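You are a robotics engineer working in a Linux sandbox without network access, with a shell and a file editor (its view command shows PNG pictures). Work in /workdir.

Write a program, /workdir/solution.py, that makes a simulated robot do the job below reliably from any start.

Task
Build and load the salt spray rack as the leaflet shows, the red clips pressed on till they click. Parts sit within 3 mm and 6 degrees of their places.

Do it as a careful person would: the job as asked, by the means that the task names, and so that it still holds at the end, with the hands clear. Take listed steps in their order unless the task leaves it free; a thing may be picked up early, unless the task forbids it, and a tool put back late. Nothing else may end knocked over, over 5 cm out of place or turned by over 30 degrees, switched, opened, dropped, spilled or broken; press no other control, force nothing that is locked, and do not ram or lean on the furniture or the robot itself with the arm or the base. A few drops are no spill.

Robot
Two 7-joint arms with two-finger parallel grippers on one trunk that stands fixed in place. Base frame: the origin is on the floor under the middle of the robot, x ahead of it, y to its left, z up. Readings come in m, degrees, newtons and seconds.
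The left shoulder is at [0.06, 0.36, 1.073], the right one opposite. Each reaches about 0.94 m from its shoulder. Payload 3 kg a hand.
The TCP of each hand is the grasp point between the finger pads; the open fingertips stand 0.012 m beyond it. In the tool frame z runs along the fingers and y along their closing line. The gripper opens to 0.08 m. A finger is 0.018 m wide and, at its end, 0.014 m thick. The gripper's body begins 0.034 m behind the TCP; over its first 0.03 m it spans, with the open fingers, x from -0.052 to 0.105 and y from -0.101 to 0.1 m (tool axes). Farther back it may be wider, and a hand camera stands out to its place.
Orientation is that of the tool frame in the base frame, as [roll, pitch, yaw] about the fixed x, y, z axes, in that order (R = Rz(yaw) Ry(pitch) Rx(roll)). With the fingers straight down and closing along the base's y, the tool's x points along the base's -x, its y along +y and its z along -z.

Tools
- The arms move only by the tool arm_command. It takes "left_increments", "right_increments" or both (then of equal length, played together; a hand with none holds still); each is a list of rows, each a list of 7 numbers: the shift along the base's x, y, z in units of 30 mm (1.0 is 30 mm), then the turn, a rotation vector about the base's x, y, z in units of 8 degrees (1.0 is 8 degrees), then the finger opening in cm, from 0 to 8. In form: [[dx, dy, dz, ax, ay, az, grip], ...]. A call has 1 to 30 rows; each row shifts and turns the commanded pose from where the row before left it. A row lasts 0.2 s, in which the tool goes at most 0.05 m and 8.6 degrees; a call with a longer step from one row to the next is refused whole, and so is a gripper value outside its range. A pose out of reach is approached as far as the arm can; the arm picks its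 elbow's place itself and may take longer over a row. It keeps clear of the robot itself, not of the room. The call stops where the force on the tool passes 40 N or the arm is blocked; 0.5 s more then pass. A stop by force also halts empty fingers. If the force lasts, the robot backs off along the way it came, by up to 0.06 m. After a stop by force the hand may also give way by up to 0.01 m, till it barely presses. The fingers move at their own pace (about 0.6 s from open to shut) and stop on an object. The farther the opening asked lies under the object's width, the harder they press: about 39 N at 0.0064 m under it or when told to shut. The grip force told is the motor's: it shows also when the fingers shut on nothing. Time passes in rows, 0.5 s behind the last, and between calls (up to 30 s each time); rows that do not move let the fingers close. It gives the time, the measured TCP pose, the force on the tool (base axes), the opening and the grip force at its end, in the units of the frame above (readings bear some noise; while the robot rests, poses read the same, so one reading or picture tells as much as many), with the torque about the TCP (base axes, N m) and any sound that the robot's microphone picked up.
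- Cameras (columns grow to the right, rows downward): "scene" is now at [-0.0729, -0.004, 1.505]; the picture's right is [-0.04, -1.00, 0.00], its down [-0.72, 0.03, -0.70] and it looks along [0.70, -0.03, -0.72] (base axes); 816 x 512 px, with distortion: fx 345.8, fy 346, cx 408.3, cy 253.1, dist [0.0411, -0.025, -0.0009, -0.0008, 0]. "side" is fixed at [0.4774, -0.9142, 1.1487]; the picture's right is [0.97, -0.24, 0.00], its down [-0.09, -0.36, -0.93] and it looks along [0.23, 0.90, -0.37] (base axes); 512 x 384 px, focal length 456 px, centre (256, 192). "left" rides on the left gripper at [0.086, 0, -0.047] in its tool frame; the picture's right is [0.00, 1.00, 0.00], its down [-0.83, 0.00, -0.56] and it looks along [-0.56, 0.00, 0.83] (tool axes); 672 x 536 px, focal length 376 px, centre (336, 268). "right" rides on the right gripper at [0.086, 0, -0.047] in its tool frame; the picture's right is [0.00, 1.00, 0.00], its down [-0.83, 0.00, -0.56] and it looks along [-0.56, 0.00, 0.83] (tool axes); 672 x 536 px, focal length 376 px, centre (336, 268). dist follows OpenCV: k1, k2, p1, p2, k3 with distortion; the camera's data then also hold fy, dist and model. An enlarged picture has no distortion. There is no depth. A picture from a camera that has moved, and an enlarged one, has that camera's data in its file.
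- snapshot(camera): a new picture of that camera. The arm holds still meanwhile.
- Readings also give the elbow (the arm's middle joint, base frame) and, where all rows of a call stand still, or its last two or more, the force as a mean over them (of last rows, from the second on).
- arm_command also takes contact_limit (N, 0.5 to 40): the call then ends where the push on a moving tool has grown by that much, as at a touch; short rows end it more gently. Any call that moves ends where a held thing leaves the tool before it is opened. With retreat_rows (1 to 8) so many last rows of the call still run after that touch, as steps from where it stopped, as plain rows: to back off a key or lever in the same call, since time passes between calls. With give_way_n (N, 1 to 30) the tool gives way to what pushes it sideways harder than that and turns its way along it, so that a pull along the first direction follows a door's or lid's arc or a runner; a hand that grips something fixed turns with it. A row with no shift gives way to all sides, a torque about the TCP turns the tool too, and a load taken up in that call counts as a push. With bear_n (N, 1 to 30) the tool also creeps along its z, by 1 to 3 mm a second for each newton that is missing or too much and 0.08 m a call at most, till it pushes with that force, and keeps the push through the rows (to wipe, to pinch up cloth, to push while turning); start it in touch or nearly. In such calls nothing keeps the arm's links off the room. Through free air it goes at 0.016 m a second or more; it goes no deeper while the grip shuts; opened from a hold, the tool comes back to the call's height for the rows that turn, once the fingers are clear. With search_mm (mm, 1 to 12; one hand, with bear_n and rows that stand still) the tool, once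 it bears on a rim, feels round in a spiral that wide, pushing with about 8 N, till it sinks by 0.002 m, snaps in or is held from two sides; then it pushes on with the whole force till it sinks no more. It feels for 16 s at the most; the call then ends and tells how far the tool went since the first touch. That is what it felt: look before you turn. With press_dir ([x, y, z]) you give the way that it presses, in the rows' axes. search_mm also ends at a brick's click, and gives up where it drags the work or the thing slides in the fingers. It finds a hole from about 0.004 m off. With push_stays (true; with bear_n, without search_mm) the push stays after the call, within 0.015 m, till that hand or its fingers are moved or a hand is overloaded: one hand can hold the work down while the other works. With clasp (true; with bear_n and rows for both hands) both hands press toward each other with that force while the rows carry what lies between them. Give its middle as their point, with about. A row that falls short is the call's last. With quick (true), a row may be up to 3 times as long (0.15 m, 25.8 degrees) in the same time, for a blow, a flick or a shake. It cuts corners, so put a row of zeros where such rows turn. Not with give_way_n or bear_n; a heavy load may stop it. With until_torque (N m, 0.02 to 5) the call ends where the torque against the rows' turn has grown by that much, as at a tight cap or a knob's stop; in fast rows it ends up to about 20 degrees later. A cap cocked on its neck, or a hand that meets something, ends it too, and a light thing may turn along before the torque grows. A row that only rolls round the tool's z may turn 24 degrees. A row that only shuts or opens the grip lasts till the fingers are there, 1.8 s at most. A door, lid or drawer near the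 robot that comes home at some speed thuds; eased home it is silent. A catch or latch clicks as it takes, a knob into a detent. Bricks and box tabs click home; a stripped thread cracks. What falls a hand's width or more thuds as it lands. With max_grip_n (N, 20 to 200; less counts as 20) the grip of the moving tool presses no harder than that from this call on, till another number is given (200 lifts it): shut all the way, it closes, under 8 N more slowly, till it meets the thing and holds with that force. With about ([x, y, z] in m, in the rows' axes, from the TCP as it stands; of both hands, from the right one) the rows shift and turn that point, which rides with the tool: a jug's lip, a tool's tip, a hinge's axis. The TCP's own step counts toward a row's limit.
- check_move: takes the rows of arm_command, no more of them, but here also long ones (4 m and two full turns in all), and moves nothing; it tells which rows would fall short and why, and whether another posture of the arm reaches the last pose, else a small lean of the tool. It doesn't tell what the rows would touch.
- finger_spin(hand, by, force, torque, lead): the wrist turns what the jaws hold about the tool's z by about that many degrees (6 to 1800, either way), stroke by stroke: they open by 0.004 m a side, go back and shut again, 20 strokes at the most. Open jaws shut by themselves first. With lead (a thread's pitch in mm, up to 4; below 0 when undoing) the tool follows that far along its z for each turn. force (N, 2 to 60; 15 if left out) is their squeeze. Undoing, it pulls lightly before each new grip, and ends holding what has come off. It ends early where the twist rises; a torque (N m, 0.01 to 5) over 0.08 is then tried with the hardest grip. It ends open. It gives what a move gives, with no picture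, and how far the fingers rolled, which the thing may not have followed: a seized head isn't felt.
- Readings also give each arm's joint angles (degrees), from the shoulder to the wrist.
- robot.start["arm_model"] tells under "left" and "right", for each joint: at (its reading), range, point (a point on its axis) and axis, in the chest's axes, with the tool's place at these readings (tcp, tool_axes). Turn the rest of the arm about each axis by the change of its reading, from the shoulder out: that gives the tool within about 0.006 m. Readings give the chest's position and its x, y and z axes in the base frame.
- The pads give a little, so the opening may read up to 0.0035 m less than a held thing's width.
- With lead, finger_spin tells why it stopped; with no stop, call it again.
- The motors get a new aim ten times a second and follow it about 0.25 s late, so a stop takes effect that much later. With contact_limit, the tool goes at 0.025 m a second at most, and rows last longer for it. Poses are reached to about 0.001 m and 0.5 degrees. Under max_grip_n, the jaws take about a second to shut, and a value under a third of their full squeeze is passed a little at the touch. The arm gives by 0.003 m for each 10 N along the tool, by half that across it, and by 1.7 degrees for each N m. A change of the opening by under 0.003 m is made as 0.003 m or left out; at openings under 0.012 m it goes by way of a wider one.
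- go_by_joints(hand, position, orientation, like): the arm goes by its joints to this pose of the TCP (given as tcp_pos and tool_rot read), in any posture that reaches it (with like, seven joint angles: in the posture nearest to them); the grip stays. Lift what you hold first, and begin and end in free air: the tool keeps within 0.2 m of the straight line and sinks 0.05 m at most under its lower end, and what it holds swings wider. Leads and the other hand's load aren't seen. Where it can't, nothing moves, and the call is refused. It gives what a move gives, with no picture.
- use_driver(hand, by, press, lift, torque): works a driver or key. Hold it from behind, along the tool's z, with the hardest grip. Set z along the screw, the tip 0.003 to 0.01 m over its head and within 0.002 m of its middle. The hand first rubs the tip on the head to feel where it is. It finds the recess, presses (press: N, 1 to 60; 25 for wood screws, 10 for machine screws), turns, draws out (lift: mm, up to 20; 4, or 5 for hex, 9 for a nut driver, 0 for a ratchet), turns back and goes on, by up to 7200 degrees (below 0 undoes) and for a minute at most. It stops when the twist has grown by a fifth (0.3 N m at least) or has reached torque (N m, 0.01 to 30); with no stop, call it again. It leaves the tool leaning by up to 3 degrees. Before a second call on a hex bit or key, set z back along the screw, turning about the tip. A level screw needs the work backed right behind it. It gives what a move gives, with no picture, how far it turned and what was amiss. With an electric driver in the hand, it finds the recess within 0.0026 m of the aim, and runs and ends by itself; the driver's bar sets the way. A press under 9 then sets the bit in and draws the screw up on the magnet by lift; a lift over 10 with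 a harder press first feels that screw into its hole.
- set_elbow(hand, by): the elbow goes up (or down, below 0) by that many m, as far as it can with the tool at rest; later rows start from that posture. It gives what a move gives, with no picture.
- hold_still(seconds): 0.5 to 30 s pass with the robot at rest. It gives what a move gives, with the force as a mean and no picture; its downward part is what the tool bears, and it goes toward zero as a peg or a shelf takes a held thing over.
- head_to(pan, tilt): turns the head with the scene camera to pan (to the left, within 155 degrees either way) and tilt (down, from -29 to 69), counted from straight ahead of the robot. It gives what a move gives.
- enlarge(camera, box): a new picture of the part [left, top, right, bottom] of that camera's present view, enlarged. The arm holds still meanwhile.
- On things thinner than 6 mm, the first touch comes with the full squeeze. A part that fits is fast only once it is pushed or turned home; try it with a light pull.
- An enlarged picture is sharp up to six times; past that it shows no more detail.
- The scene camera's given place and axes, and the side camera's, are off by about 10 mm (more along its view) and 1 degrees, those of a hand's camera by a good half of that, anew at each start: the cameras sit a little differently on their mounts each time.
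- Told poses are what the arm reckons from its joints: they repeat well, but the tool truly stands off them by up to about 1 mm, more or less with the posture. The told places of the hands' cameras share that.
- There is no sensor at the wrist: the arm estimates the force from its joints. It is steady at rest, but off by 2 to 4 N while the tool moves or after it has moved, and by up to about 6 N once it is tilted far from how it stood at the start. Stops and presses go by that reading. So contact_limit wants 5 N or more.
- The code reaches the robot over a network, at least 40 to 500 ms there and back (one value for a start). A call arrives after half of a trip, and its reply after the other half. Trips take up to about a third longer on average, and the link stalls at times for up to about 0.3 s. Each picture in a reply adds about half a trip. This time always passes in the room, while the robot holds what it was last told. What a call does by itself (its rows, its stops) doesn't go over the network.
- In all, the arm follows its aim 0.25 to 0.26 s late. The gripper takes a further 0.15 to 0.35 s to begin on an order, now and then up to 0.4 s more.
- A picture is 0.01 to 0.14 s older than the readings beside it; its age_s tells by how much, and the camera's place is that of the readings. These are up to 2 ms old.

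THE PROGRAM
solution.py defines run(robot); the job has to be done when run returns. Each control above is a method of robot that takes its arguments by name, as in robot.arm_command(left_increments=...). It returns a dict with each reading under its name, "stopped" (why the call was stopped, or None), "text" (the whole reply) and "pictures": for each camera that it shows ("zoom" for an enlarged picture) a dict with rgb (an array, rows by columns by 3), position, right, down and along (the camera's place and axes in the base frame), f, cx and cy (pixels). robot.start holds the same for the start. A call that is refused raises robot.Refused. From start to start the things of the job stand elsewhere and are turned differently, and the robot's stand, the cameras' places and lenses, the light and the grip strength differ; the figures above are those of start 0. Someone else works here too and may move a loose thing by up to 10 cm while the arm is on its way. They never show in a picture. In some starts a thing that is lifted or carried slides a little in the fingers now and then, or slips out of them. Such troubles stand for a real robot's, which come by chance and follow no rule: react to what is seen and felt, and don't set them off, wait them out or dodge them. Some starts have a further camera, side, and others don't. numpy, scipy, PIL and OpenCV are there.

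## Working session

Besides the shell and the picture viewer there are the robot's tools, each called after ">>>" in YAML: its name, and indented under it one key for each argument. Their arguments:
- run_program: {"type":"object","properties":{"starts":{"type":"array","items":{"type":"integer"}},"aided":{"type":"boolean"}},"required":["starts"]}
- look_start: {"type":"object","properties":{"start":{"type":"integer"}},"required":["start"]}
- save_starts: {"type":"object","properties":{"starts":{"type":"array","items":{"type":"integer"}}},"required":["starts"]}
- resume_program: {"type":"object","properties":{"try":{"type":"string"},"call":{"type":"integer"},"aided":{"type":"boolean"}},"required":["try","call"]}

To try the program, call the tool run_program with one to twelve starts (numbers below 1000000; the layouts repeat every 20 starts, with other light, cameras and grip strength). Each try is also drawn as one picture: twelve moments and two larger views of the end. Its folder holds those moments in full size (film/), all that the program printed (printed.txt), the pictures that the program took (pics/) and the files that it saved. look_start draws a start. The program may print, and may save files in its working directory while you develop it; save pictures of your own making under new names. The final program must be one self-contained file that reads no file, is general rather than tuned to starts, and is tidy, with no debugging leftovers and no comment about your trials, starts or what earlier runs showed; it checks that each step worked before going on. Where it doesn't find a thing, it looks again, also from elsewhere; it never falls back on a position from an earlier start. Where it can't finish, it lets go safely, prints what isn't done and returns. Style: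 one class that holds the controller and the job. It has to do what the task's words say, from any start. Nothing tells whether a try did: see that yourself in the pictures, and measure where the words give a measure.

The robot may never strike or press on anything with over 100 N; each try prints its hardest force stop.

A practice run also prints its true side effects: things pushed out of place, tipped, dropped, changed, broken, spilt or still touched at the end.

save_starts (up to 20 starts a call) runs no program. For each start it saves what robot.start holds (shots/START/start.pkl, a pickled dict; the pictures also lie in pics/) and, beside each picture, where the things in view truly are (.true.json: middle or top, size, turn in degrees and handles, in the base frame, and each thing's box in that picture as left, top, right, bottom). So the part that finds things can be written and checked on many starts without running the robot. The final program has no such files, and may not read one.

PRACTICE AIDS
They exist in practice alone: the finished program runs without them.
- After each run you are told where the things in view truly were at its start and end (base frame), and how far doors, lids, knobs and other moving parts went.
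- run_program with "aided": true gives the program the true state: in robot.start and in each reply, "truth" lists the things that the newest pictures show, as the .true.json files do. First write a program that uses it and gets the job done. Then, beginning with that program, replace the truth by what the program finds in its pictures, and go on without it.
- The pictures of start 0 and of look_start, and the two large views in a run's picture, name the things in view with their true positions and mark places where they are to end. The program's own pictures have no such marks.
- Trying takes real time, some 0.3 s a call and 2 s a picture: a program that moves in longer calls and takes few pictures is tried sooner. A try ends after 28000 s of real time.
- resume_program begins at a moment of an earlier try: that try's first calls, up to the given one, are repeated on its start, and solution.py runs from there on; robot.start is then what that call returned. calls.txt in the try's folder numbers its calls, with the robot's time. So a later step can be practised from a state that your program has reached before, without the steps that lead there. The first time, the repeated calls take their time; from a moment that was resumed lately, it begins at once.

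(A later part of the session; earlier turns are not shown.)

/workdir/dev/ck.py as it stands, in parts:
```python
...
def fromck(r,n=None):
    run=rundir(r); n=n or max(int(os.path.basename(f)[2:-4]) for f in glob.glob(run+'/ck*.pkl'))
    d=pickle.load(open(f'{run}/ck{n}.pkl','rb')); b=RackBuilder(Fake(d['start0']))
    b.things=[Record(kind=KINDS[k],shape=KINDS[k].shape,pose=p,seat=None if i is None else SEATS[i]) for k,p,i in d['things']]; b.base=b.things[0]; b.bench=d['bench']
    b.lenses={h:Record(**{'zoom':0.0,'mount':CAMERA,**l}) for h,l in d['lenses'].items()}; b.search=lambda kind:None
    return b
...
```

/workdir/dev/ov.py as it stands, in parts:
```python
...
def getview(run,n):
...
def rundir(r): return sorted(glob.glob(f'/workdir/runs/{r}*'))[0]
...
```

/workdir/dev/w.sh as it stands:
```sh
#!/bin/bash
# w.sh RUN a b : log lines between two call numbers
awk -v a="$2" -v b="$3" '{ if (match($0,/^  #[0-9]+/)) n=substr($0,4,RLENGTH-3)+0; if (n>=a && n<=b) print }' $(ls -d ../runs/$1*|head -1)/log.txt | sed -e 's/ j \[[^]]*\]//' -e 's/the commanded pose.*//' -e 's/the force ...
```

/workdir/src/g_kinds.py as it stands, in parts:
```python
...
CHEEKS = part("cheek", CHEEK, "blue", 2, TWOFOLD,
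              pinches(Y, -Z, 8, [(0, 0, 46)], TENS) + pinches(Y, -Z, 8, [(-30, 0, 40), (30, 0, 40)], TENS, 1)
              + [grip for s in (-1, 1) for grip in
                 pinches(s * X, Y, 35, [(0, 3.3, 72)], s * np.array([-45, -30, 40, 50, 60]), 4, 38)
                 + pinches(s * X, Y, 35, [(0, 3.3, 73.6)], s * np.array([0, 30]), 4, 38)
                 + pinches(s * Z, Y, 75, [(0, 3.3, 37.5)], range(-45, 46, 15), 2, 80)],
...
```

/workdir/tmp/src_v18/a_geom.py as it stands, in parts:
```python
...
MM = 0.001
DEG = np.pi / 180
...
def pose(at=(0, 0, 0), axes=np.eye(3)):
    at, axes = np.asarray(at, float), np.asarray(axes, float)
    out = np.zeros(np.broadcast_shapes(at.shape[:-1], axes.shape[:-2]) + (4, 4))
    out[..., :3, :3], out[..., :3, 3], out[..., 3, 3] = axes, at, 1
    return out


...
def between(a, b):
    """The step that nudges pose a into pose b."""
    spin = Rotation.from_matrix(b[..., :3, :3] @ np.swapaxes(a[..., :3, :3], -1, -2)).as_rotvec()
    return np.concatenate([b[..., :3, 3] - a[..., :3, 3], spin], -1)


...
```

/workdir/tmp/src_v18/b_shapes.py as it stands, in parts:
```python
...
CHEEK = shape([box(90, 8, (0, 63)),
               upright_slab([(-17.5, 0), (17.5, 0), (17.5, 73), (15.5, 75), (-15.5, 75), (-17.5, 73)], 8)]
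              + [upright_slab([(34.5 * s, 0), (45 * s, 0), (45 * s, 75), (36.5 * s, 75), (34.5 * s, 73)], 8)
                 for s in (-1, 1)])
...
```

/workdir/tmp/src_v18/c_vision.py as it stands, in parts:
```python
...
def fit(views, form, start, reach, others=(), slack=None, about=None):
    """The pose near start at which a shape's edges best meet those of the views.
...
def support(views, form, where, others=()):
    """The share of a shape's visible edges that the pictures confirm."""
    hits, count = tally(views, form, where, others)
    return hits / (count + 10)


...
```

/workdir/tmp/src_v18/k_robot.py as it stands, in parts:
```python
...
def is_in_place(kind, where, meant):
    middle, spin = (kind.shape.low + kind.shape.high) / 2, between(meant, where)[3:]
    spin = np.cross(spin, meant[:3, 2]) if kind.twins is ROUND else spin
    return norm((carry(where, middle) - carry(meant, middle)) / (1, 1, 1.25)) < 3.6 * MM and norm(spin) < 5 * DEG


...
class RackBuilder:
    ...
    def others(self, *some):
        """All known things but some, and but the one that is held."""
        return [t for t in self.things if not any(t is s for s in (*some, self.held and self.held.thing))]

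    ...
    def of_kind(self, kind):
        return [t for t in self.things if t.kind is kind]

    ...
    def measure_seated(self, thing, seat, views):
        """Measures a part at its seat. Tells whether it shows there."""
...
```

```bash
cd /workdir/dev; ./w.sh 051_start222 39 130 | cut -c1-170 | grep -v "look [lr] off"
```

```text
survey done, missing []
zoom [np.float64(-0.05), np.float64(0.1)] [790.  -49.3 739.3] [0.  0.  0.1]
CHECKPOINT 39
TAKE right cheek cost 6.0 lean 30 give 0 lift 0.0 open 16 at [0.667 0.24  0.803]
  #40 87s r n=29  pos [0.6685, 0.2385, 0.8585] F [-0.2, -1.3, 0.0] op 0.0164 gf 0.0 |   
  #41 88s r n=3  pos [0.6676, 0.2383, 0.8536] F [0.3, 0.9, -0.2] op 0.0164 gf 0.1 |   
   confirm cheek share 0.91 moved [ 0.2 -0.3  0.2] [-0.4 -0.   0. ]
  #43 93s r n=13 cl7 pos [0.6679, 0.2387, 0.8035] F [0.7, 2.0, 0.8] op 0.0164 gf 0.0 |   
  #44 94s r n=1 {'max_grip_n': 200} pos [0.6679, 0.2386, 0.8038] F [0.9, 1.7, 1.1] op 0.008 gf 47.4 |   
  #45 98s r n=11  pos [0.6673, 0.2386, 0.8531] F [0.7, -1.6, -0.8] op 0.008 gf 46.9 |   
   held cheek share 0.82 moved [ -1.6   0.2 -13.2] [-0.1  4.2 -0.1]
PUT  seat cost 1.2 lean 34 give 0 lift 0.0 open 16 at [ 0.786 -0.134  0.82 ]
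  #47 103s r n=17  pos [0.7865, -0.1349, 0.8766] F [0.0, 0.9, -0.6] op 0.008 gf 47.2 |   
  #48 105s r n=5  pos [0.7859, -0.1358, 0.8492] F [0.0, 0.5, -0.9] op 0.008 gf 47.1 |   
   held cheek share 0.84 moved [-0.   0.2 -0.3] [ 0.4  0.3 -0.1]
   base base share 0.88 moved [-0.6  0.2  0.3] [ 0. -0. -0.]
  #50 107s r n=6  pos [0.7863, -0.1354, 0.8413] F [-0.7, -0.5, -1.5] op 0.008 gf 46.8 |   
  #51 110s r n=10 cl10 pos [0.7849, -0.1345, 0.8336] F [-0.4, -0.7, -0.8] op 0.008 gf 47.6 | stopped in row 7: contact; 
   inserted short 13.4 miss [  0.5  -0.7 -13.4] [-0.   0.5 -0.2]
  #52 112s r n=7 cl10 pos [0.7856, -0.1349, 0.8267] F [-5.0, -1.1, 5.6] op 0.008 gf 47.2 |   
   inserted short 6.5 miss [-0.7  0.4 -6.5] [-0.   0.4 -0.2]
  #53 113s r n=2  pos [0.7859, -0.1353, 0.827] F [-1.9, 0.0, 2.9] op 0.008 gf 47.3 |   
  #54 115s r n=1  pos [0.7851, -0.135, 0.8245] F [-0.9, 0.8, -2.1] op 0.016 gf 0.0 |   
  #55 117s r n=5  pos [0.7852, -0.135, 0.8654] F [-1.0, -0.2, -2.6] op 0.016 gf 0.0 |   
   base base share 0.90 moved [-0.   0.1  0.1] [ 0.1 -0.   0. ]
   sits cheek share 0.81 moved [0.1 0.1 3.8] [-0.2  0.1  0.8]
CHECKPOINT 56
TAKE left cheek cost 0.7 lean 20 give 0 lift 0.0 open 16 at [0.697 0.306 0.809]
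  #57 124s r n=30  pos [0.4927, -0.3909, 1.04] F [1.3, 0.3, -0.2] op 0.016 gf 0.0 |   
  #58 127s r n=8  pos [0.4203, -0.4507, 1.0722] F [-0.1, -2.0, 0.0] op 0.016 gf 0.1 |   
  #59 129s go_by l n=0  pos [0.6305, 0.36, 1.0125] F [0.2, 1.0, 1.1] op 0.08 gf 0.1 |   
  #60 134s l n=21  pos [0.6965, 0.3049, 0.8616] F [0.4, 0.4, 0.7] op 0.0162 gf 0.0 |   
  #61 136s l n=3  pos [0.6976, 0.3055, 0.8536] F [1.0, -0.1, 1.1] op 0.0162 gf 0.2 |   
   confirm cheek share 0.93 moved [ 0.  -1.4 -0.1] [-0.3 -0.2  0.2]
  #63 139s l n=12 cl7 pos [0.6983, 0.3049, 0.8083] F [0.1, 0.4, 0.6] op 0.0162 gf 0.1 |   
  #64 140s l n=1 {'max_grip_n': 200} pos [0.6982, 0.3049, 0.8082] F [0.1, 0.3, 0.6] op 0.008 gf 46.6 |   
  #65 143s l n=11  pos [0.6977, 0.3053, 0.8582] F [1.2, 0.1, 0.8] op 0.008 gf 47.3 |   
   held cheek share 0.95 moved [0.2 0.  0. ] [-0.1 -0.2 -0.1]
PUT  seat cost 0.4 lean 20 give 0 lift 0.0 open 16 at [0.816 0.036 0.814]
  #67 151s l n=30  pos [0.8162, 0.0378, 0.8703] F [1.5, 2.7, -0.8] op 0.008 gf 46.9 |   
  #68 152s l n=1  pos [0.8161, 0.036, 0.8702] F [1.4, 2.5, -0.5] op 0.008 gf 47.2 |   
  #69 154s l n=5  pos [0.8153, 0.0363, 0.8429] F [0.5, 2.6, -1.2] op 0.008 gf 47.4 |   
   held cheek share 0.94 moved [ 0.3 -0.  -0.1] [-0.2 -0.2 -0. ]
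   base base share 0.84 moved [ 0.2 -0.6  0. ] [-0.   0.  -0.1]
  #71 156s l n=6  pos [0.8167, 0.0355, 0.8346] F [-0.3, 1.7, -1.0] op 0.008 gf 47.3 |   
  #72 159s l n=10 cl10 pos [0.8162, 0.0358, 0.8144] F [2.4, 0.7, 0.7] op 0.008 gf 46.6 |   
   inserted short 0.7 miss [-0.1 -0.6 -0.7] [0.1 0.1 0.1]
  #73 160s l n=1  pos [0.8162, 0.0358, 0.8143] F [0.0, 1.3, 0.7] op 0.016 gf 0.1 |   
  #74 162s l n=5  pos [0.8157, 0.0354, 0.8583] F [1.2, 0.5, -1.0] op 0.016 gf 0.0 |   
   base base share 0.83 moved [ 0.1 -0.1  0. ] [-0. -0. -0.]
   sits cheek share 0.92 moved [0.8 0.5 0.1] [0.1 0.  0. ]
CHECKPOINT 75
TAKE left bar cost 2.6 lean 20 give 0 lift 0.0 open 34 at [0.807 0.281 0.774]
  #76 172s l n=19  pos [0.8074, 0.2822, 0.8236] F [-0.7, 1.1, 0.4] op 0.034 gf 0.1 |   
  #77 173s l n=4  pos [0.8074, 0.2817, 0.8038] F [-0.8, 1.4, 0.2] op 0.034 gf 0.1 |   
   confirm bar share 0.96 moved [ 0.2 -0.9  0.6] [-0.   0.2 -0.1]
  #79 176s l n=8 cl7 pos [0.808, 0.2801, 0.7735] F [-1.0, 1.0, -0.3] op 0.034 gf 0.0 |   
  #80 178s l n=1 {'max_grip_n': 200} pos [0.808, 0.2801, 0.7736] F [-0.9, 1.3, -0.3] op 0.0252 gf 46.5 |   
  #81 181s l n=11  pos [0.808, 0.2803, 0.823] F [0.4, 1.1, -0.4] op 0.0252 gf 47.3 |   
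   held bar share 0.93 moved [-0.  -0.4  0.2] [ 0.  -0.4 -0.2]
PUT  seat cost 1.7 lean 20 give 0 lift 0.0 open 34 at [ 0.792 -0.024  0.832]
  #83 185s l n=14  pos [0.7923, -0.0235, 0.8678] F [0.1, 1.8, -0.6] op 0.0252 gf 47.1 |   
  #84 187s l n=3  pos [0.7923, -0.023, 0.8556] F [0.3, 0.6, 0.1] op 0.0252 gf 47.0 |   
   held bar share 0.92 moved [ 0.1 -0.1 -0. ] [-0.  -0.   0.1]
   base base share 0.69 moved [-0.3 -0.2 -0.4] [ 0.  -0.1  0. ]
   host cheek share 0.08 moved [0.5 0.1 0. ] [-0.   0.1  0. ]
   host cheek share 0.89 moved [-0.2 -0.1  0.1] [-0.1  0.2 -0.2]
  #86 189s l n=6  pos [0.7917, -0.0241, 0.8485] F [0.0, 0.7, 0.2] op 0.0252 gf 46.8 |   
  #87 191s l n=8 cl10 pos [0.7922, -0.0237, 0.8352] F [-2.2, 1.4, 6.2] op 0.0252 gf 46.9 |   
   inserted short 3.8 miss [-0.6  0.2 -3.8] [0.7 0.1 0. ]
  #88 193s l n=2  pos [0.7927, -0.0233, 0.8354] F [-2.5, 0.9, 3.3] op 0.0252 gf 46.9 |   
  #89 194s l n=1  pos [0.7914, -0.023, 0.8343] F [-0.2, 0.8, 0.5] op 0.0342 gf 0.0 |   
  #90 196s l n=4  pos [0.7913, -0.0231, 0.8636] F [-0.1, 1.0, 0.4] op 0.0342 gf 0.0 |   
   base base share 0.68 moved [0.7 0.  0.1] [ 0.  0. -0.]
   sits bar share 0.94 moved [0.9 1.2 5. ] [-2.9 -0.1  0. ]
  #92 201s l n=17  pos [0.809, -0.0187, 0.9931] F [-0.5, 1.7, -0.2] op 0.08 gf 0.1 |   
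  #94 205s l n=17  pos [0.7471, 0.0028, 0.9825] F [0.7, 2.1, 0.0] op 0.08 gf 0.1 |   
  #96 211s l n=23  pos [0.724, -0.0543, 0.9814] F [-1.2, 1.7, 0.1] op 0.08 gf 0.1 |   
   base base share 0.66 moved [-0.1  0.4  0.1] [-0.   0.   0.1]
   sits bar share 0.91 moved [0.5 1.  4.7] [-2.9 -0.7 -0. ]
CHECKPOINT 97
TAKE right bar cost 0.3 lean 7 give 0 lift 0.0 open 34 at [ 0.792 -0.049  0.836]
  #98 218s l n=23  pos [0.4187, 0.4505, 1.0716] F [0.2, 0.1, -0.1] op 0.08 gf 0.0 |   
  #99 221s go_by r n=0  pos [0.6302, -0.3596, 1.0128] F [-0.4, -1.2, -1.0] op 0.016 gf 0.1 |   
  #100 226s r n=23  pos [0.7915, -0.0494, 0.8728] F [1.2, 0.2, 0.6] op 0.034 gf 0.1 |   
  #101 228s r n=3  pos [0.7922, -0.0494, 0.8669] F [0.4, 0.7, 1.6] op 0.034 gf 0.1 |   
   confirm bar share 0.96 moved [-0.1  0.7  0.2] [ 0.1  0.1 -0. ]
  #103 231s r n=8 cl7 pos [0.7928, -0.0489, 0.8358] F [0.1, 1.7, 0.0] op 0.034 gf 0.1 |   
  #104 232s r n=1 {'max_grip_n': 200} pos [0.7927, -0.0489, 0.836] F [-0.4, 1.6, 0.3] op 0.0252 gf 47.4 |   
  #105 235s r n=11  pos [0.7929, -0.0492, 0.8863] F [-0.1, 2.1, -2.4] op 0.0252 gf 46.8 |   
   held bar share 0.91 moved [0.1 0.1 0. ] [-0.1 -0.2  0.1]
PUT  seat cost 0.2 lean 10 give 0 lift 0.0 open 34 at [ 0.792 -0.05   0.831]
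  #107 238s r n=5  pos [0.7927, -0.0511, 0.8669] F [-0.1, 1.0, 1.0] op 0.0252 gf 47.1 |   
  #108 239s r n=3  pos [0.7926, -0.0506, 0.8546] F [-0.8, 0.3, -0.2] op 0.0252 gf 47.1 |   
   held bar share 0.91 moved [-0.  0.  0.] [ 0.   0.1 -0. ]
   base base share 0.88 moved [-0.4  0.7 -0. ] [-0. -0.  0.]
   host cheek share 0.55 moved [-0.1  0.2  0. ] [-0.1 -0.1  0.2]
   host cheek share 0.87 moved [0.1 0.4 0.2] [-0.1 -0.   0.1]
  #110 241s r n=5  pos [0.7918, -0.0494, 0.8475] F [0.5, 1.1, 0.6] op 0.0252 gf 46.9 |   
  #111 244s r n=8 cl10 pos [0.7924, -0.0492, 0.8356] F [0.9, 1.5, 8.5] op 0.0252 gf 47.0 |   
   inserted short 4.8 miss [-0.6 -0.4 -4.8] [0.3 0.4 0. ]
  #112 246s r n=5  pos [0.7923, -0.0487, 0.8361] F [0.8, 1.7, 4.5] op 0.0252 gf 47.2 |   
  #113 247s r n=4 cl10 pos [0.7921, -0.048, 0.8357] F [-2.4, 0.6, 11.4] op 0.0252 gf 47.1 |   
   inserted short 4.9 miss [-0.3 -0.4 -4.9] [-0.3 -0.1  0. ]
  #114 249s r n=5  pos [0.792, -0.0501, 0.8359] F [-0.4, 1.8, 6.9] op 0.0252 gf 47.0 |   
  #115 250s r n=4 cl10 pos [0.7919, -0.0502, 0.8359] F [-2.8, 1.1, 14.2] op 0.0252 gf 46.9 |   
   inserted short 5.1 miss [-0.1 -0.6 -5.1] [-0.3  0.2  0.1]
  #116 252s r n=5  pos [0.7918, -0.0482, 0.8357] F [-0.6, -0.6, 10.3] op 0.0252 gf 47.1 |   
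  #117 254s r n=3 cl10 pos [0.7919, -0.0474, 0.8357] F [-2.1, 1.3, 2.1] op 0.0252 gf 47.1 | stopped in row 3: contact; 
   inserted short 4.9 miss [-0.1  0.2 -4.9] [-0.2  0.1  0.3]
  #118 255s r n=3 cl10 pos [0.7921, -0.0464, 0.8355] F [-4.8, 1.8, 9.2] op 0.0252 gf 47.1 |   
   inserted short 4.7 miss [-0.2 -1.  -4.7] [-0.2  0.2  0.3]
  #119 257s r n=5  pos [0.7924, -0.0516, 0.8361] F [-1.0, 2.6, 5.4] op 0.0252 gf 46.6 |   
  #120 258s r n=4 cl10 pos [0.7922, -0.0511, 0.8357] F [-2.1, 3.3, 11.9] op 0.0252 gf 47.2 |   
   inserted short 4.9 miss [-0.3 -0.9 -4.9] [-0.2  0.1 -0. ]
  #121 260s r n=5  pos [0.7927, -0.0504, 0.8357] F [-4.2, 0.7, 8.7] op 0.0252 gf 47.3 |   
  #122 262s r n=3 cl10 pos [0.7932, -0.0493, 0.8358] F [-7.7, 0.2, 15.1] op 0.0252 gf 46.5 |   
   inserted short 5.0 miss [ 0.1 -0.3 -5. ] [-0.1  0.  -0.3]
  #123 263s r n=5  pos [0.7922, -0.0505, 0.8359] F [2.7, 1.0, 9.3] op 0.0252 gf 46.8 |   
  #124 265s r n=4 cl10 pos [0.792, -0.0496, 0.8357] F [2.1, 0.8, 17.1] op 0.0252 gf 46.6 |   
   inserted short 4.9 miss [-1.7  0.  -4.9] [-0.1  0.1  0.2]
  #125 267s r n=6  pos [0.7886, -0.0507, 0.8462] F [-0.7, 0.9, -1.4] op 0.0252 gf 47.6 |   
SETBACK #125 the bar did not go in
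  #126 268s r n=5  pos [0.7881, -0.05, 0.8759] F [-2.0, -0.8, -2.0] op 0.0252 gf 47.4 |   
PUT  seat cost 8.9 lean 10 give 0 lift 0.0 open 34 at [ 0.792 -0.049  0.831]
  #127 270s r n=4  pos [0.7917, -0.05, 0.8669] F [0.4, 0.4, -0.4] op 0.0252 gf 47.4 |   
  #128 272s r n=3  pos [0.7919, -0.0499, 0.8547] F [-0.1, 0.6, -0.1] op 0.0252 gf 46.6 |   
   held bar share 0.90 moved [ 0.  -0.1  0.2] [-2.8 -0.4 -0.3]
SETBACK #129 the bar slid in the fingers
  #130 274s r n=5  pos [0.7915, -0.0499, 0.8845] F [1.1, -0.6, -2.7] op 0.0252 gf 46.8 |   
PUT  park cost 12.6 lean 13 give 0 lift 0.9 open 34 at [ 0.79  -0.549  0.754]
```

```bash
cd /workdir/dev; export OMP_NUM_THREADS=1; python ov.py 051_start222 49 56 93 95
```

```text
(no output)
```

View /workdir/tmp/a.png

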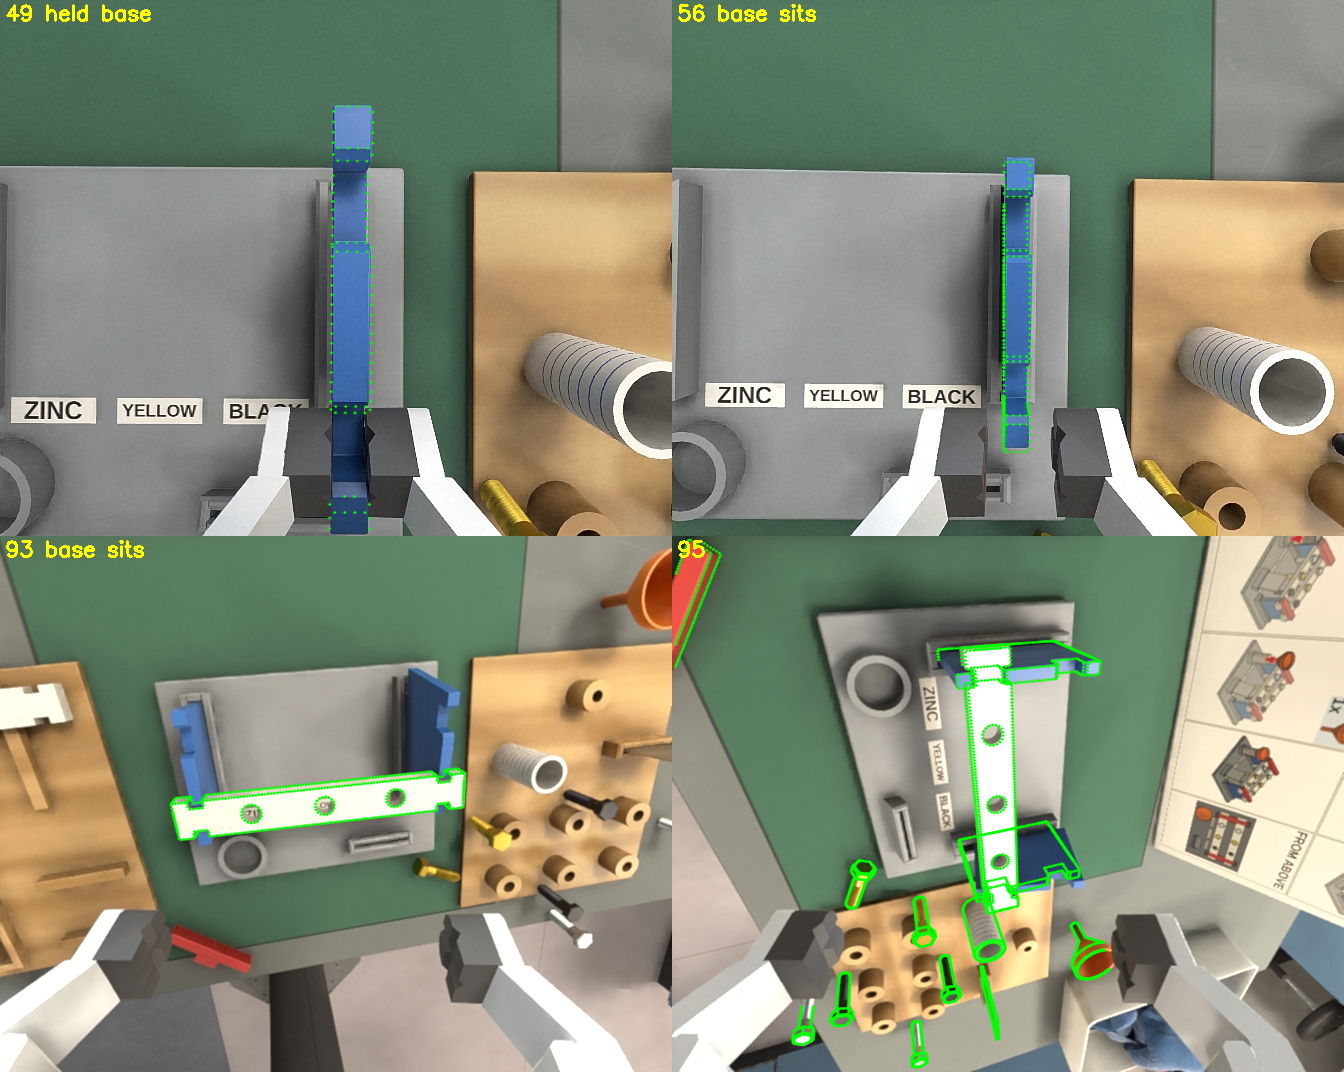

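```bash
cd /workdir/dev; export OMP_NUM_THREADS=1; cat > t81.py <<'E'
from ck import *
run=rundir('051_start222'); vs=[getview(run,n)[0] for n in (93,95,97)]
b=fromck('051_start222',97)
for t in b.of_kind(CHEEKS):
    meant=b.base.pose@t.seat; old=t.pose
    print('before',np.round(between(meant,old)[:3]*1000,1))
    ok=b.measure_seated(t,t.seat,vs); print(ok,np.round(between(meant,t.pose)[:3]*1000,1),np.round(between(meant,t.pose)[3:]/DEG,1),support(vs,CHEEK,t.pose,b.others(t)),is_in_place(CHEEKS,t.pose,meant))
    w,s=fit(vs,CHEEK,t.pose,2*MM,b.others(t)); print(np.round(between(meant,w)[:3]*1000,1),np.round(between(meant,w)[3:]/DEG,1),s)
E
python t81.py; cat ../runs/0[34]*/log.txt | grep "sits cheek" | awk '{s=$4; gsub(/[\[\]]/," "); print s, $8}' | python -c "
import sys,numpy as np
a=np.array([list(map(float,l.split())) for l in sys.stdin]); a=a[a[:,0]>0.5]; print(len(a),np.percentile(a[:,0],[0,2,10,50]),np.percentile(a[:,1],[0,2,10,50,90,98,100]))"
cat ../runs/0[34]*/log.txt | grep -A12 "held cheek" | grep "inserted short" | awk '{print int($3+0.5)}' | sort -n | uniq -c | tr '\n' ';'; ./w.sh 051_start218 198 222 | cut -c1-190; grep -n "#20[3-9]\|#21[0-5]" ../runs/051_start218/log.txt | grep -o "j \[.*" | cut -c1-200
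```

```text
before [0.  0.  3.8]
False [0.1 1.  0.5] [ 0.9  2.3 -0.6] 0.33321504613200853 True
[-2.6  2.4  2.1] [ 2.1  4.9 -0.4] 0.3270003653635367
before [0.5 0.4 0.2]
True [-0.3 -0.2  0.4] [-0.4  0.6  0. ] 0.8235565819861431 True
[-0.5 -0.2  0.4] [-0.4  0.8  0. ] 0.8325666973321065
136 [0.8  0.84 0.87 0.92] [-0.3   0.    0.    0.55  1.05  1.6   2.4 ]
     40 0;     87 1;      6 2;      2 3;      1 4;      1 8;     12 9;      3 10;      3 11;      8 12;      3 13;      9 14;      5 15;      2 16;      1 17;      2 18;      1 20;      2 25;  #198 532s l n=6  pos [0.7522, 0.3354, 0.7855] F [-2.0, -0.8, -0.7] op 0.0186 gf 0.1 |   
  #199 look l off [-0.1  0.4  0.2] [ 0.   0.1 -0.1]
   confirm clip share 0.93 moved [-0.5  0.   0.6] [ 1.4 -0.3 -0.1]
  #200 535s l n=8 cl7 pos [0.7521, 0.335, 0.7568] F [-0.8, 0.1, -1.7] op 0.0186 gf 0.1 |   
  #201 537s l n=1 {'max_grip_n': 200} pos [0.752, 0.335, 0.7569] F [-1.0, 0.2, -1.1] op 0.0102 gf 43.0 |   
  #202 540s l n=11  pos [0.7515, 0.3347, 0.8066] F [-0.9, -0.4, -2.1] op 0.0102 gf 42.7 |   
  #203 look l off [-0.4  0.3  0.4] [0.1 0.1 0. ]
   held clip share 0.92 moved [0.1 0.3 0.7] [ 2.6 -1.2  0. ]
PUT  park cost 19.2 lean 50 give 0 lift 0.0 open 19 at [ 0.63  -0.056  0.81 ]
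  #204 547s l n=8  pos [0.7519, 0.3353, 1.0124] F [-2.4, -0.2, -1.8] op 0.0102 gf 42.9 |   
  #205 549s l n=30  pos [0.7635, 0.3259, 1.0123] F [-1.9, 1.0, -1.2] op 0.0102 gf 42.7 |   
   crossed miss 539 mm
  #206 551s l n=30  pos [0.7658, 0.3225, 1.0102] F [-1.7, 1.3, -1.6] op 0.0102 gf 42.9 |   
   crossed miss 537 mm
SETBACK #206 the arm does not get there
  #207 553s l n=5  pos [0.7646, 0.3226, 1.0182] F [-0.7, 0.9, -2.2] op 0.0102 gf 42.9 |   
PUT  park cost 19.3 lean 50 give 0 lift 0.0 open 19 at [ 0.63  -0.116  0.81 ]
  #208 559s l n=29  pos [0.7693, 0.3163, 1.0173] F [-2.0, 0.0, -1.0] op 0.0102 gf 43.3 |   
   crossed miss 582 mm
  #209 561s l n=29  pos [0.7742, 0.3098, 1.0162] F [-2.2, 0.5, -0.7] op 0.0102 gf 42.2 |   
   crossed miss 579 mm
SETBACK #209 the arm does not get there
  #210 562s l n=5  pos [0.7729, 0.3095, 1.0229] F [-2.9, 0.5, -1.3] op 0.0102 gf 42.3 |   
PUT  park cost 20.3 lean 50 give 0 lift 0.0 open 19 at [0.63  0.004 0.81 ]
  #211 568s l n=29  pos [0.7757, 0.3074, 1.0227] F [-2.5, 0.0, -0.7] op 0.0102 gf 43.1 |   
   crossed miss 497 mm
  #212 570s l n=28  pos [0.7778, 0.3045, 1.0213] F [-1.9, 0.9, -0.8] op 0.0102 gf 43.0 |   
   crossed miss 494 mm
SETBACK #212 the arm does not get there
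  #213 572s l n=5  pos [0.7771, 0.3048, 1.0292] F [-2.3, 0.6, -2.1] op 0.0102 gf 43.1 |   
PUT  park cost 21.6 lean 50 give 0 lift 0.0 open 19 at [ 0.629 -0.201  0.81 ]
  #214 578s l n=30  pos [0.7779, 0.3015, 1.0284] F [-2.2, 0.5, -0.8] op 0.0102 gf 43.2 |   
  #215 580s l n=6  pos [0.7316, 0.2578, 1.0213] F [-1.8, -0.1, -0.4] op 0.0102 gf 43.0 |   
   crossed miss 588 mm
  #216 589s l n=30  pos [0.6688, -0.184, 0.8803] F [-1.6, 1.8, -1.2] op 0.0102 gf 43.2 |   
  #217 590s l n=4  pos [0.6293, -0.2019, 0.8813] F [-0.5, 2.0, -0.5] op 0.0102 gf 42.9 |   
  #218 592s l n=6  pos [0.63, -0.2013, 0.8294] F [0.2, 0.7, 1.0] op 0.0102 gf 43.0 |   
  #219 look l off [-0.1  0.2  0.2] [ 0.1  0.1 -0.1]
   held clip share 0.92 moved [-0.3  0.  -0.2] [-0.   0.3  0.5]
  #220 596s l n=9 cl6 pos [0.6297, -0.2016, 0.8115] F [0.0, 1.3, 3.6] op 0.0102 gf 43.3 |   
  #221 597s l n=1  pos [0.6297, -0.2015, 0.8095] F [-0.2, 0.3, 1.0] op 0.0182 gf 0.1 |   
  #222 599s l n=5  pos [0.6294, -0.2017, 0.8552] F [-0.9, 0.7, -0.5] op 0.0182 gf 0.1 |   
CHECKPOINT 222
TAKE right clip cost 4.5 lean 50 give 0 lift 0.0 open 24 at [ 0.635 -0.193  0.783]
j [1, 34, -10, 80, -143, -33, -42] |   
j [-6, 37, 5, 73, -164, -33, -21] |   
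j [-4, 38, 4, 72, -164, -33, -20] |   
j [-4, 37, 4, 73, -164, -33, -20] |   
j [-2, 38, 2, 72, -163, -33, -16] |   
j [-1, 38, 0, 70, -163, -33, -14] |   
j [0, 37, 0, 71, -163, -33, -13] |   
j [0, 38, -1, 70, -162, -33, -12] |   
j [1, 39, -2, 69, -162, -33, -10] |   
j [1, 38, -2, 70, -162, -33, -10] |   
j [2, 38, -3, 69, -162, -33, -8] |   
j [31, 21, -27, 103, -151, -2, -9] |   
```

```bash
cd /workdir; sed -n 1,112p src/c_vision.py; sed -n 1,132p src/f_search.py
```

```text
# ---------------------------------------------------------------------------------------------
# Pictures: fitting the edges of a shape
# ---------------------------------------------------------------------------------------------

def make_lens(grey):
    """What is learnt of a camera: where on the hand it is told to sit, its true pose on that mount,
    the share by which its focal length is longer than told, and the colour in which it shows grey."""
    return Record(mount=CAMERA, pose=np.eye(4), zoom=0.0, grey=grey)


def corrected(view):
    """Sets a view's camera from what is told of it and what has been learnt."""
    view.camera, view.f = view.told @ view.lens.pose @ view.sway.pose, view.told_f * (1 + view.lens.zoom)
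    return view


def make_view(picture, lens):
    """A picture with its camera's pose and the strength of its edges in every direction."""
    axes = np.array([picture["right"], picture["down"], picture["along"]]).T
    told = pose(picture["position"], Rotation.from_matrix(axes).as_matrix())
    rgb = cv2.GaussianBlur(picture["rgb"].astype(np.float32), (0, 0), 1.0)
    light = np.log(rgb + 40)
    gx, gy = (cv2.Sobel(light, cv2.CV_32F, *d, scale=1 / 8) for d in ((1, 0), (0, 1)))
    slant = np.dstack([(gx * gx - gy * gy).sum(2), 2 * (gx * gy).sum(2)])
    noise = np.sqrt(np.percentile(norm(slant[::3, ::3]), 40))
    return corrected(Record(rgb=rgb.round().astype(np.uint8), slant=slant, faint=max(0.008, 3 * noise), fingers=[],
                            told=told, told_f=picture["f"], lens=lens, sway=Record(pose=np.eye(4)),
                            centre=np.array([picture["cx"], picture["cy"]]) - 0.5, size=np.array(rgb.shape[1::-1])))


def project(view, points):
    """Pixels and depths of points."""
    local = (points - view.camera[:3, 3]) @ view.camera[:3, :3]
    depth = np.maximum(local[..., 2], 0.01)
    return local[..., :2] / depth[..., None] * view.f + view.centre, depth


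def in_frame(view, pixels, border=3):
    return ((pixels > border) & (pixels < view.size - 1 - border)).all(-1)


def sample(image, pixels):
    """Values of an image at a two-dimensional array of pixels; zero outside."""
    return cv2.remap(image, pixels.astype(np.float32), None, cv2.INTER_LINEAR)


def pick(image, pixels):
    """Values of an image at any array of pixels; zero outside."""
    flat = pixels.reshape(-1, 2)
    values = sample(image, np.resize(flat, (len(flat) // 2000 + 1, 2000, 2)))
    return values.reshape(-1, *image.shape[2:])[:len(flat)].reshape(pixels.shape[:-1] + image.shape[2:])


def seen_edges(view, form, where, others=()):
    """The points on the edges of a shape that a view shows, with their normals in the picture."""
    edges, eye = form.edges, view.camera[:3, 3]
    sight = unit(carry(inverse(where), eye) - edges.at)
    c1, c2 = (sight * edges.n1).sum(1), (sight * edges.n2).sum(1)
    rim = c1 * c2 < 0
    keep = np.flatnonzero((rim | edges.sharp & (np.maximum(c1, c2) > 0.15))
                          & (np.abs((sight * edges.along).sum(1)) < 0.95))
    points = carry(where, edges.at[keep])
    show = in_frame(view, project(view, points)[0])
    show &= ~hidden(points, eye, [Record(shape=form, pose=where)], -0.03 * MM)
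    show &= ~hidden(points, eye, others, 0.3 * MM) & ~hidden(points, eye, view.fingers, 1.2 * MM)
    keep, points = keep[show], points[show]
    pixels, depth = project(view, points)
    along = unit(project(view, points + 0.1 * MM * edges.along[keep] @ where[:3, :3].T)[0] - pixels)
    return Record(at=edges.at[keep], pixels=pixels, normal=along[:, ::-1] * (1, -1),
                  scale=view.f / depth, rim=rim[keep])


def find_edges(view, seen, reach):
    """For each point, the strongest edges across it within reach: offsets in pixels, and trust."""
    span = int(np.clip(reach * seen.scale.mean(), 4, 90))
    steps = np.arange(-span, span + 1)
    nx, ny = seen.normal.T[:, :, None]
    line = seen.pixels[:, None] + steps[:, None] * seen.normal[:, None]
    side = (seen.normal[:, ::-1] * (1, -1))[:, None]
    slant = np.mean([sample(view.slant, line + k * side) for k in (-2, 0, 2)], 0)
    power = np.sqrt(np.maximum(slant[..., 0] * (nx * nx - ny * ny) + slant[..., 1] * 2 * nx * ny, 0))
    before, here, after = power[:, :-2], power[:, 1:-1], power[:, 2:]
    peaks = np.where((here >= before) & (here > after) & (here > view.faint), here, 0)
    best = np.argsort(-peaks, 1)[:, :5]
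    before, here, after, peaks = (np.take_along_axis(a, best, 1) for a in (before, here, after, peaks))
    offsets = steps[1:-1][best] + (after - before) / np.maximum(4 * here - 2 * before - 2 * after, 1e-9)
    return np.where(peaks > 0, offsets, 1e3), peaks / (peaks + 4 * view.faint)


def edge_terms(view, seen, found, where, blur):
    """Residuals of a shape's edge points, their weights, and how they follow a shift of the points."""
    offsets, trust = found
    points = carry(where, seen.at)
    pixels, depth = project(view, points)
    misses = offsets - ((pixels - seen.pixels) * seen.normal).sum(1)[:, None]
    sigma = np.maximum(blur * seen.scale, 0.8)
    votes = trust * np.exp(-0.5 * (misses / sigma[:, None]) ** 2)
    best = votes.argmax(1)[:, None]
    miss, vote = (np.take_along_axis(a, best, 1)[:, 0] for a in (misses, votes))
    pull = np.c_[seen.normal * view.f, -((pixels - view.centre) * seen.normal).sum(1)] / depth[:, None]
    return points, miss, vote / (votes.sum(1) + 0.15) / sigma ** 2, pull @ view.camera[:3, :3].T


def errors(shift, spin):
    """Expected errors in mm and degrees, as a slack for a fit."""
    return np.r_[np.multiply(shift, MM), np.multiply(spin, DEG)]


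def fit(views, form, start, reach, others=(), slack=None, about=None):
    """The pose near start at which a shape's edges best meet those of the views.


# ---------------------------------------------------------------------------------------------
# Searching pictures for a thing whose pose is not known
# ---------------------------------------------------------------------------------------------

# Hue and its leeway in degrees, then the ranges of strength and of lightness against the grey base.
COLOURS = dict(red=(-8, 25, (0.3, 9), (-9, 9)), orange=(-48, 17, (0.6, 9), (-9, 9)),
               yellow=(-80, 13, (0.45, 9), (-9, 9)), wood=(-56, 22, (0.2, 0.6), (-9, 9)),
               blue=(128, 40, (0.15, 9), (-9, 9)), green=(-148, 35, (0.18, 9), (-9, 9)),
               grey=(0, 999, (-1, 0.17), (-0.6, 9)), white=(0, 999, (-1, 0.19), (0.2, 9)),
               black=(0, 999, (-1, 0.33), (-9, -0.5)), cream=(-45, 35, (0.02, 0.22), (-0.5, 9)),
               mirror=(-56, 130, (-1, 0.6), (-1.1, 9)), steel=(0, 999, (-1, 0.24), (-0.55, 9)))
VIVID = ("red", "orange", "blue")
LEVEL = np.array([1, 1, 0, 0, 0, 1])


def tint(view, colour):
    """How well each pixel of a view shows a colour, from 0 to 1."""
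    grey = view.lens.grey.astype(np.float32)
    r, g, b = np.log((view.rgb.astype(np.float32) + 12) / (grey + 12)).transpose(2, 0, 1)
    hue, leeway, strength, lightness = COLOURS[colour]
    off = np.abs((np.arctan2(b - g, r - g) / DEG - hue + 180) % 360 - 180)
    s, light = np.hypot(r - g, b - g), np.maximum(np.maximum(r, g), b)
    margins = (leeway - off) / 8, (s - strength[0]) / 0.08, (strength[1] - s) / 0.08, \
        (light - lightness[0]) / 0.2, (lightness[1] - light) / 0.2
    return np.clip(np.min(margins, 0) + 0.5, 0, 1).astype(np.float32)


def cover(view, things, grow):
    """The pixels in which a view shows some things, grown by a few."""
    mask = np.zeros(view.rgb.shape[:2], np.uint8)
    for thing in things:
        for piece in thing.shape.pieces:
            pixels = project(view, carry(thing.pose, piece.faces.reshape(-1, 3)))[0]
            cv2.fillConvexPoly(mask, cv2.convexHull(np.rint(pixels).astype(np.int32)), 1)
    return cv2.dilate(mask, np.ones((2 * grow + 1,) * 2, np.uint8))


def without(view, things):
    """A view with the edges of some known things wiped out."""
    mask = np.zeros(view.rgb.shape[:2], np.uint8)
    for thing in things:
        seen = seen_edges(view, thing.shape, thing.pose, [t for t in things if t is not thing])
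        half = seen.normal[:, ::-1] * (1, -1) * (thing.shape.step / 2 * seen.scale)[:, None]
        dashes = np.stack([seen.pixels - half, seen.pixels + half], 1)
        cv2.polylines(mask, np.rint(dashes).astype(np.int32), False, 1, 4)
    return Record(**{**vars(view), "slant": view.slant * (1 - mask)[..., None]})


def only(view, colour):
    """A view with just the edges that touch a colour."""
    near = cv2.dilate(tint(view, colour), np.ones((7, 7), np.uint8))
    return Record(**{**vars(view), "slant": view.slant * np.minimum(2 * near, 1)[..., None]})


def clues(view, colour, known, blur):
    """What a view shows beside some known things: a colour, the run of its edges, their nearness.
    Bright steel is as grey as the bench, so it counts only near edges."""
    lines = view.slant / (norm(view.slant)[..., None] + (2.5 * view.faint) ** 2)
    near = cv2.dilate(norm(lines), np.ones((8 * blur + 3,) * 2, np.uint8))
    shade = tint(view, colour) * (near if colour == "steel" else 1)
    layers = np.dstack([shade, 1.6 * blur * cv2.GaussianBlur(lines, (0, 0), 1.5 * blur), near])
    free = 1 - (cover(view, view.fingers, 10) | cover(view, known, 1)).astype(np.float32)
    return Record(view=view, layers=layers * free[..., None], free=free)


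def likeness(evidence, form, poses):
    """How well each of many poses of a shape agrees with the views in its colour and in its edges."""
    edges = form.edges
    some = np.random.default_rng(0).permutation(len(edges.at))[:260]
    at, along, n1, n2, sharp = (a[some] for a in (edges.at, edges.along, edges.n1, edges.n2, edges.sharp))
    points, ahead, skin = carry(poses, at), carry(poses, at + 0.1 * MM * along), carry(poses, form.skin[:40])
    sums = np.zeros((4, len(poses)))
    for clue in evidence:
        pixels = project(clue.view, skin)[0]
        sums[:2] += pick(clue.layers, pixels)[..., 0].sum(1), pick(clue.free, pixels).sum(1)
        eye = carry(inverse(poses), clue.view.camera[:3, 3])
        c1, c2 = eye @ n1.T - (at * n1).sum(1), eye @ n2.T - (at * n2).sum(1)
        shown = np.nonzero((c1 * c2 < 0) | sharp & (np.minimum(c1, c2) > 0))
        pixels = project(clue.view, points[shown])[0]
        dx, dy = unit(project(clue.view, ahead[shown])[0] - pixels).T
        weight, seen = np.where(c1[shown] * c2[shown] < 0, 1, 0.4), pick(clue.layers, pixels)
        agree = np.minimum(seen[:, 1] * (dy * dy - dx * dx) - seen[:, 2] * 2 * dx * dy, 1.2)
        sums[2:] += [np.bincount(shown[0], weight * a, len(poses)) for a in (agree, pick(clue.free, pixels))]
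    return sums[0] / (sums[1] + 20), sums[2] / (sums[3] + 20)


def heat_map(evidence, grid):
    """How well the views agree on the colour, with edges near, at the points of a grid."""
    votes, voters = 0, 0
    for clue in evidence:
        pixels = project(clue.view, grid)[0]
        votes += pick(clue.layers[..., 0] * clue.layers[..., 3], pixels)
        voters += pick(clue.free, pixels)
    return ndimage.gaussian_filter((votes / (voters + 0.7)) ** 4, 0.7)


def best_guess(evidence, kind, spot, bench):
    """The likeliest pose of a kind of thing that takes in a spot, bred from random ones."""
    form, count = kind.shape, 1200
    free = LEVEL if kind.fixture else np.ones(6)
    size, middle = norm(form.high - form.low), (form.high + form.low) / 2
    flips = pose(middle) @ (turn(Z, [90, 180, 270]) if kind.fixture else turn(np.eye(3), 180)) @ pose(-middle)
    lean = RANDOM.normal(0, 20, count) * (RANDOM.random(count) < 0.3) * free[3]
    poses = turn(Z, RANDOM.uniform(0, 360, count)) @ turn(X, lean) @ turn(Z, RANDOM.uniform(0, 360, count)) \
        @ kind.rests[RANDOM.integers(len(kind.rests), size=count)]
    inside = form.skin[RANDOM.integers(len(form.skin), size=count)]
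    poses = pose(spot + RANDOM.normal(0, 3 * MM, (count, 3))) @ poses @ pose(-inside)
    height = lowest(form, poses) - bench
    poses[:, 2, 3] += np.clip(height, 0, 0.1 * free[2]) * (RANDOM.random(count) < 0.7) - height
    for spread in (0.12, 0.08, 0.06, 0.04, 0.03, 0.02, 0.01):
        best = poses[np.argsort(-np.add(*likeness(evidence, form, poses)))[:20]]
        steps = RANDOM.normal(0, spread, (200, 6)) * free * np.r_[0.3 * (form.high - form.low) + 0.3 * size, 2, 2, 2]
        steps *= RANDOM.random((200, 6)) < 0.45
        moves = pose(middle + steps[:, :3], Rotation.from_rotvec(steps[:, 3:]).as_matrix()) @ pose(-middle)
        poses = np.concatenate([best, np.repeat(best, 10, 0) @ moves, *(best[:6, None] @ flips)])
        poses[:, 2, 3] += np.maximum(0, bench - lowest(form, poses))
    return poses[np.add(*likeness(evidence, form, poses)).argmax()]


def standing_guesses(evidence, form, grid):
    """The likeliest of the places of a grid for a round thing that stands upright."""
    heat = sum(heat_map(evidence, grid + share * form.high[2] * Z) for share in (0.5, 0.95))
    spots = grid.reshape(-1, 3)[np.argsort(-heat.ravel())[:1500]]
    scores = np.add(*likeness(evidence, form, pose(spots)))
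    for _ in range(4):
        best = spots[scores.argmax()]
        scores[norm(spots - best) < 0.015] = -1
        yield pose(best)
```

```bash
cd /workdir && wc -l src/*.py && cat tmp/cfg.json && ls runs | tail -5
```

```text
   206 src/a_geom.py
    99 src/b_shapes.py
   233 src/c_vision.py
    64 src/d_arm.py
    64 src/e_relief.py
   171 src/f_search.py
   126 src/g_kinds.py
   321 src/h_plan.py
   972 src/k_robot.py
    10 src/z_run.py
  2266 total
{}
051_start223
051_start224
051_start225
051_start226
051_start227
```

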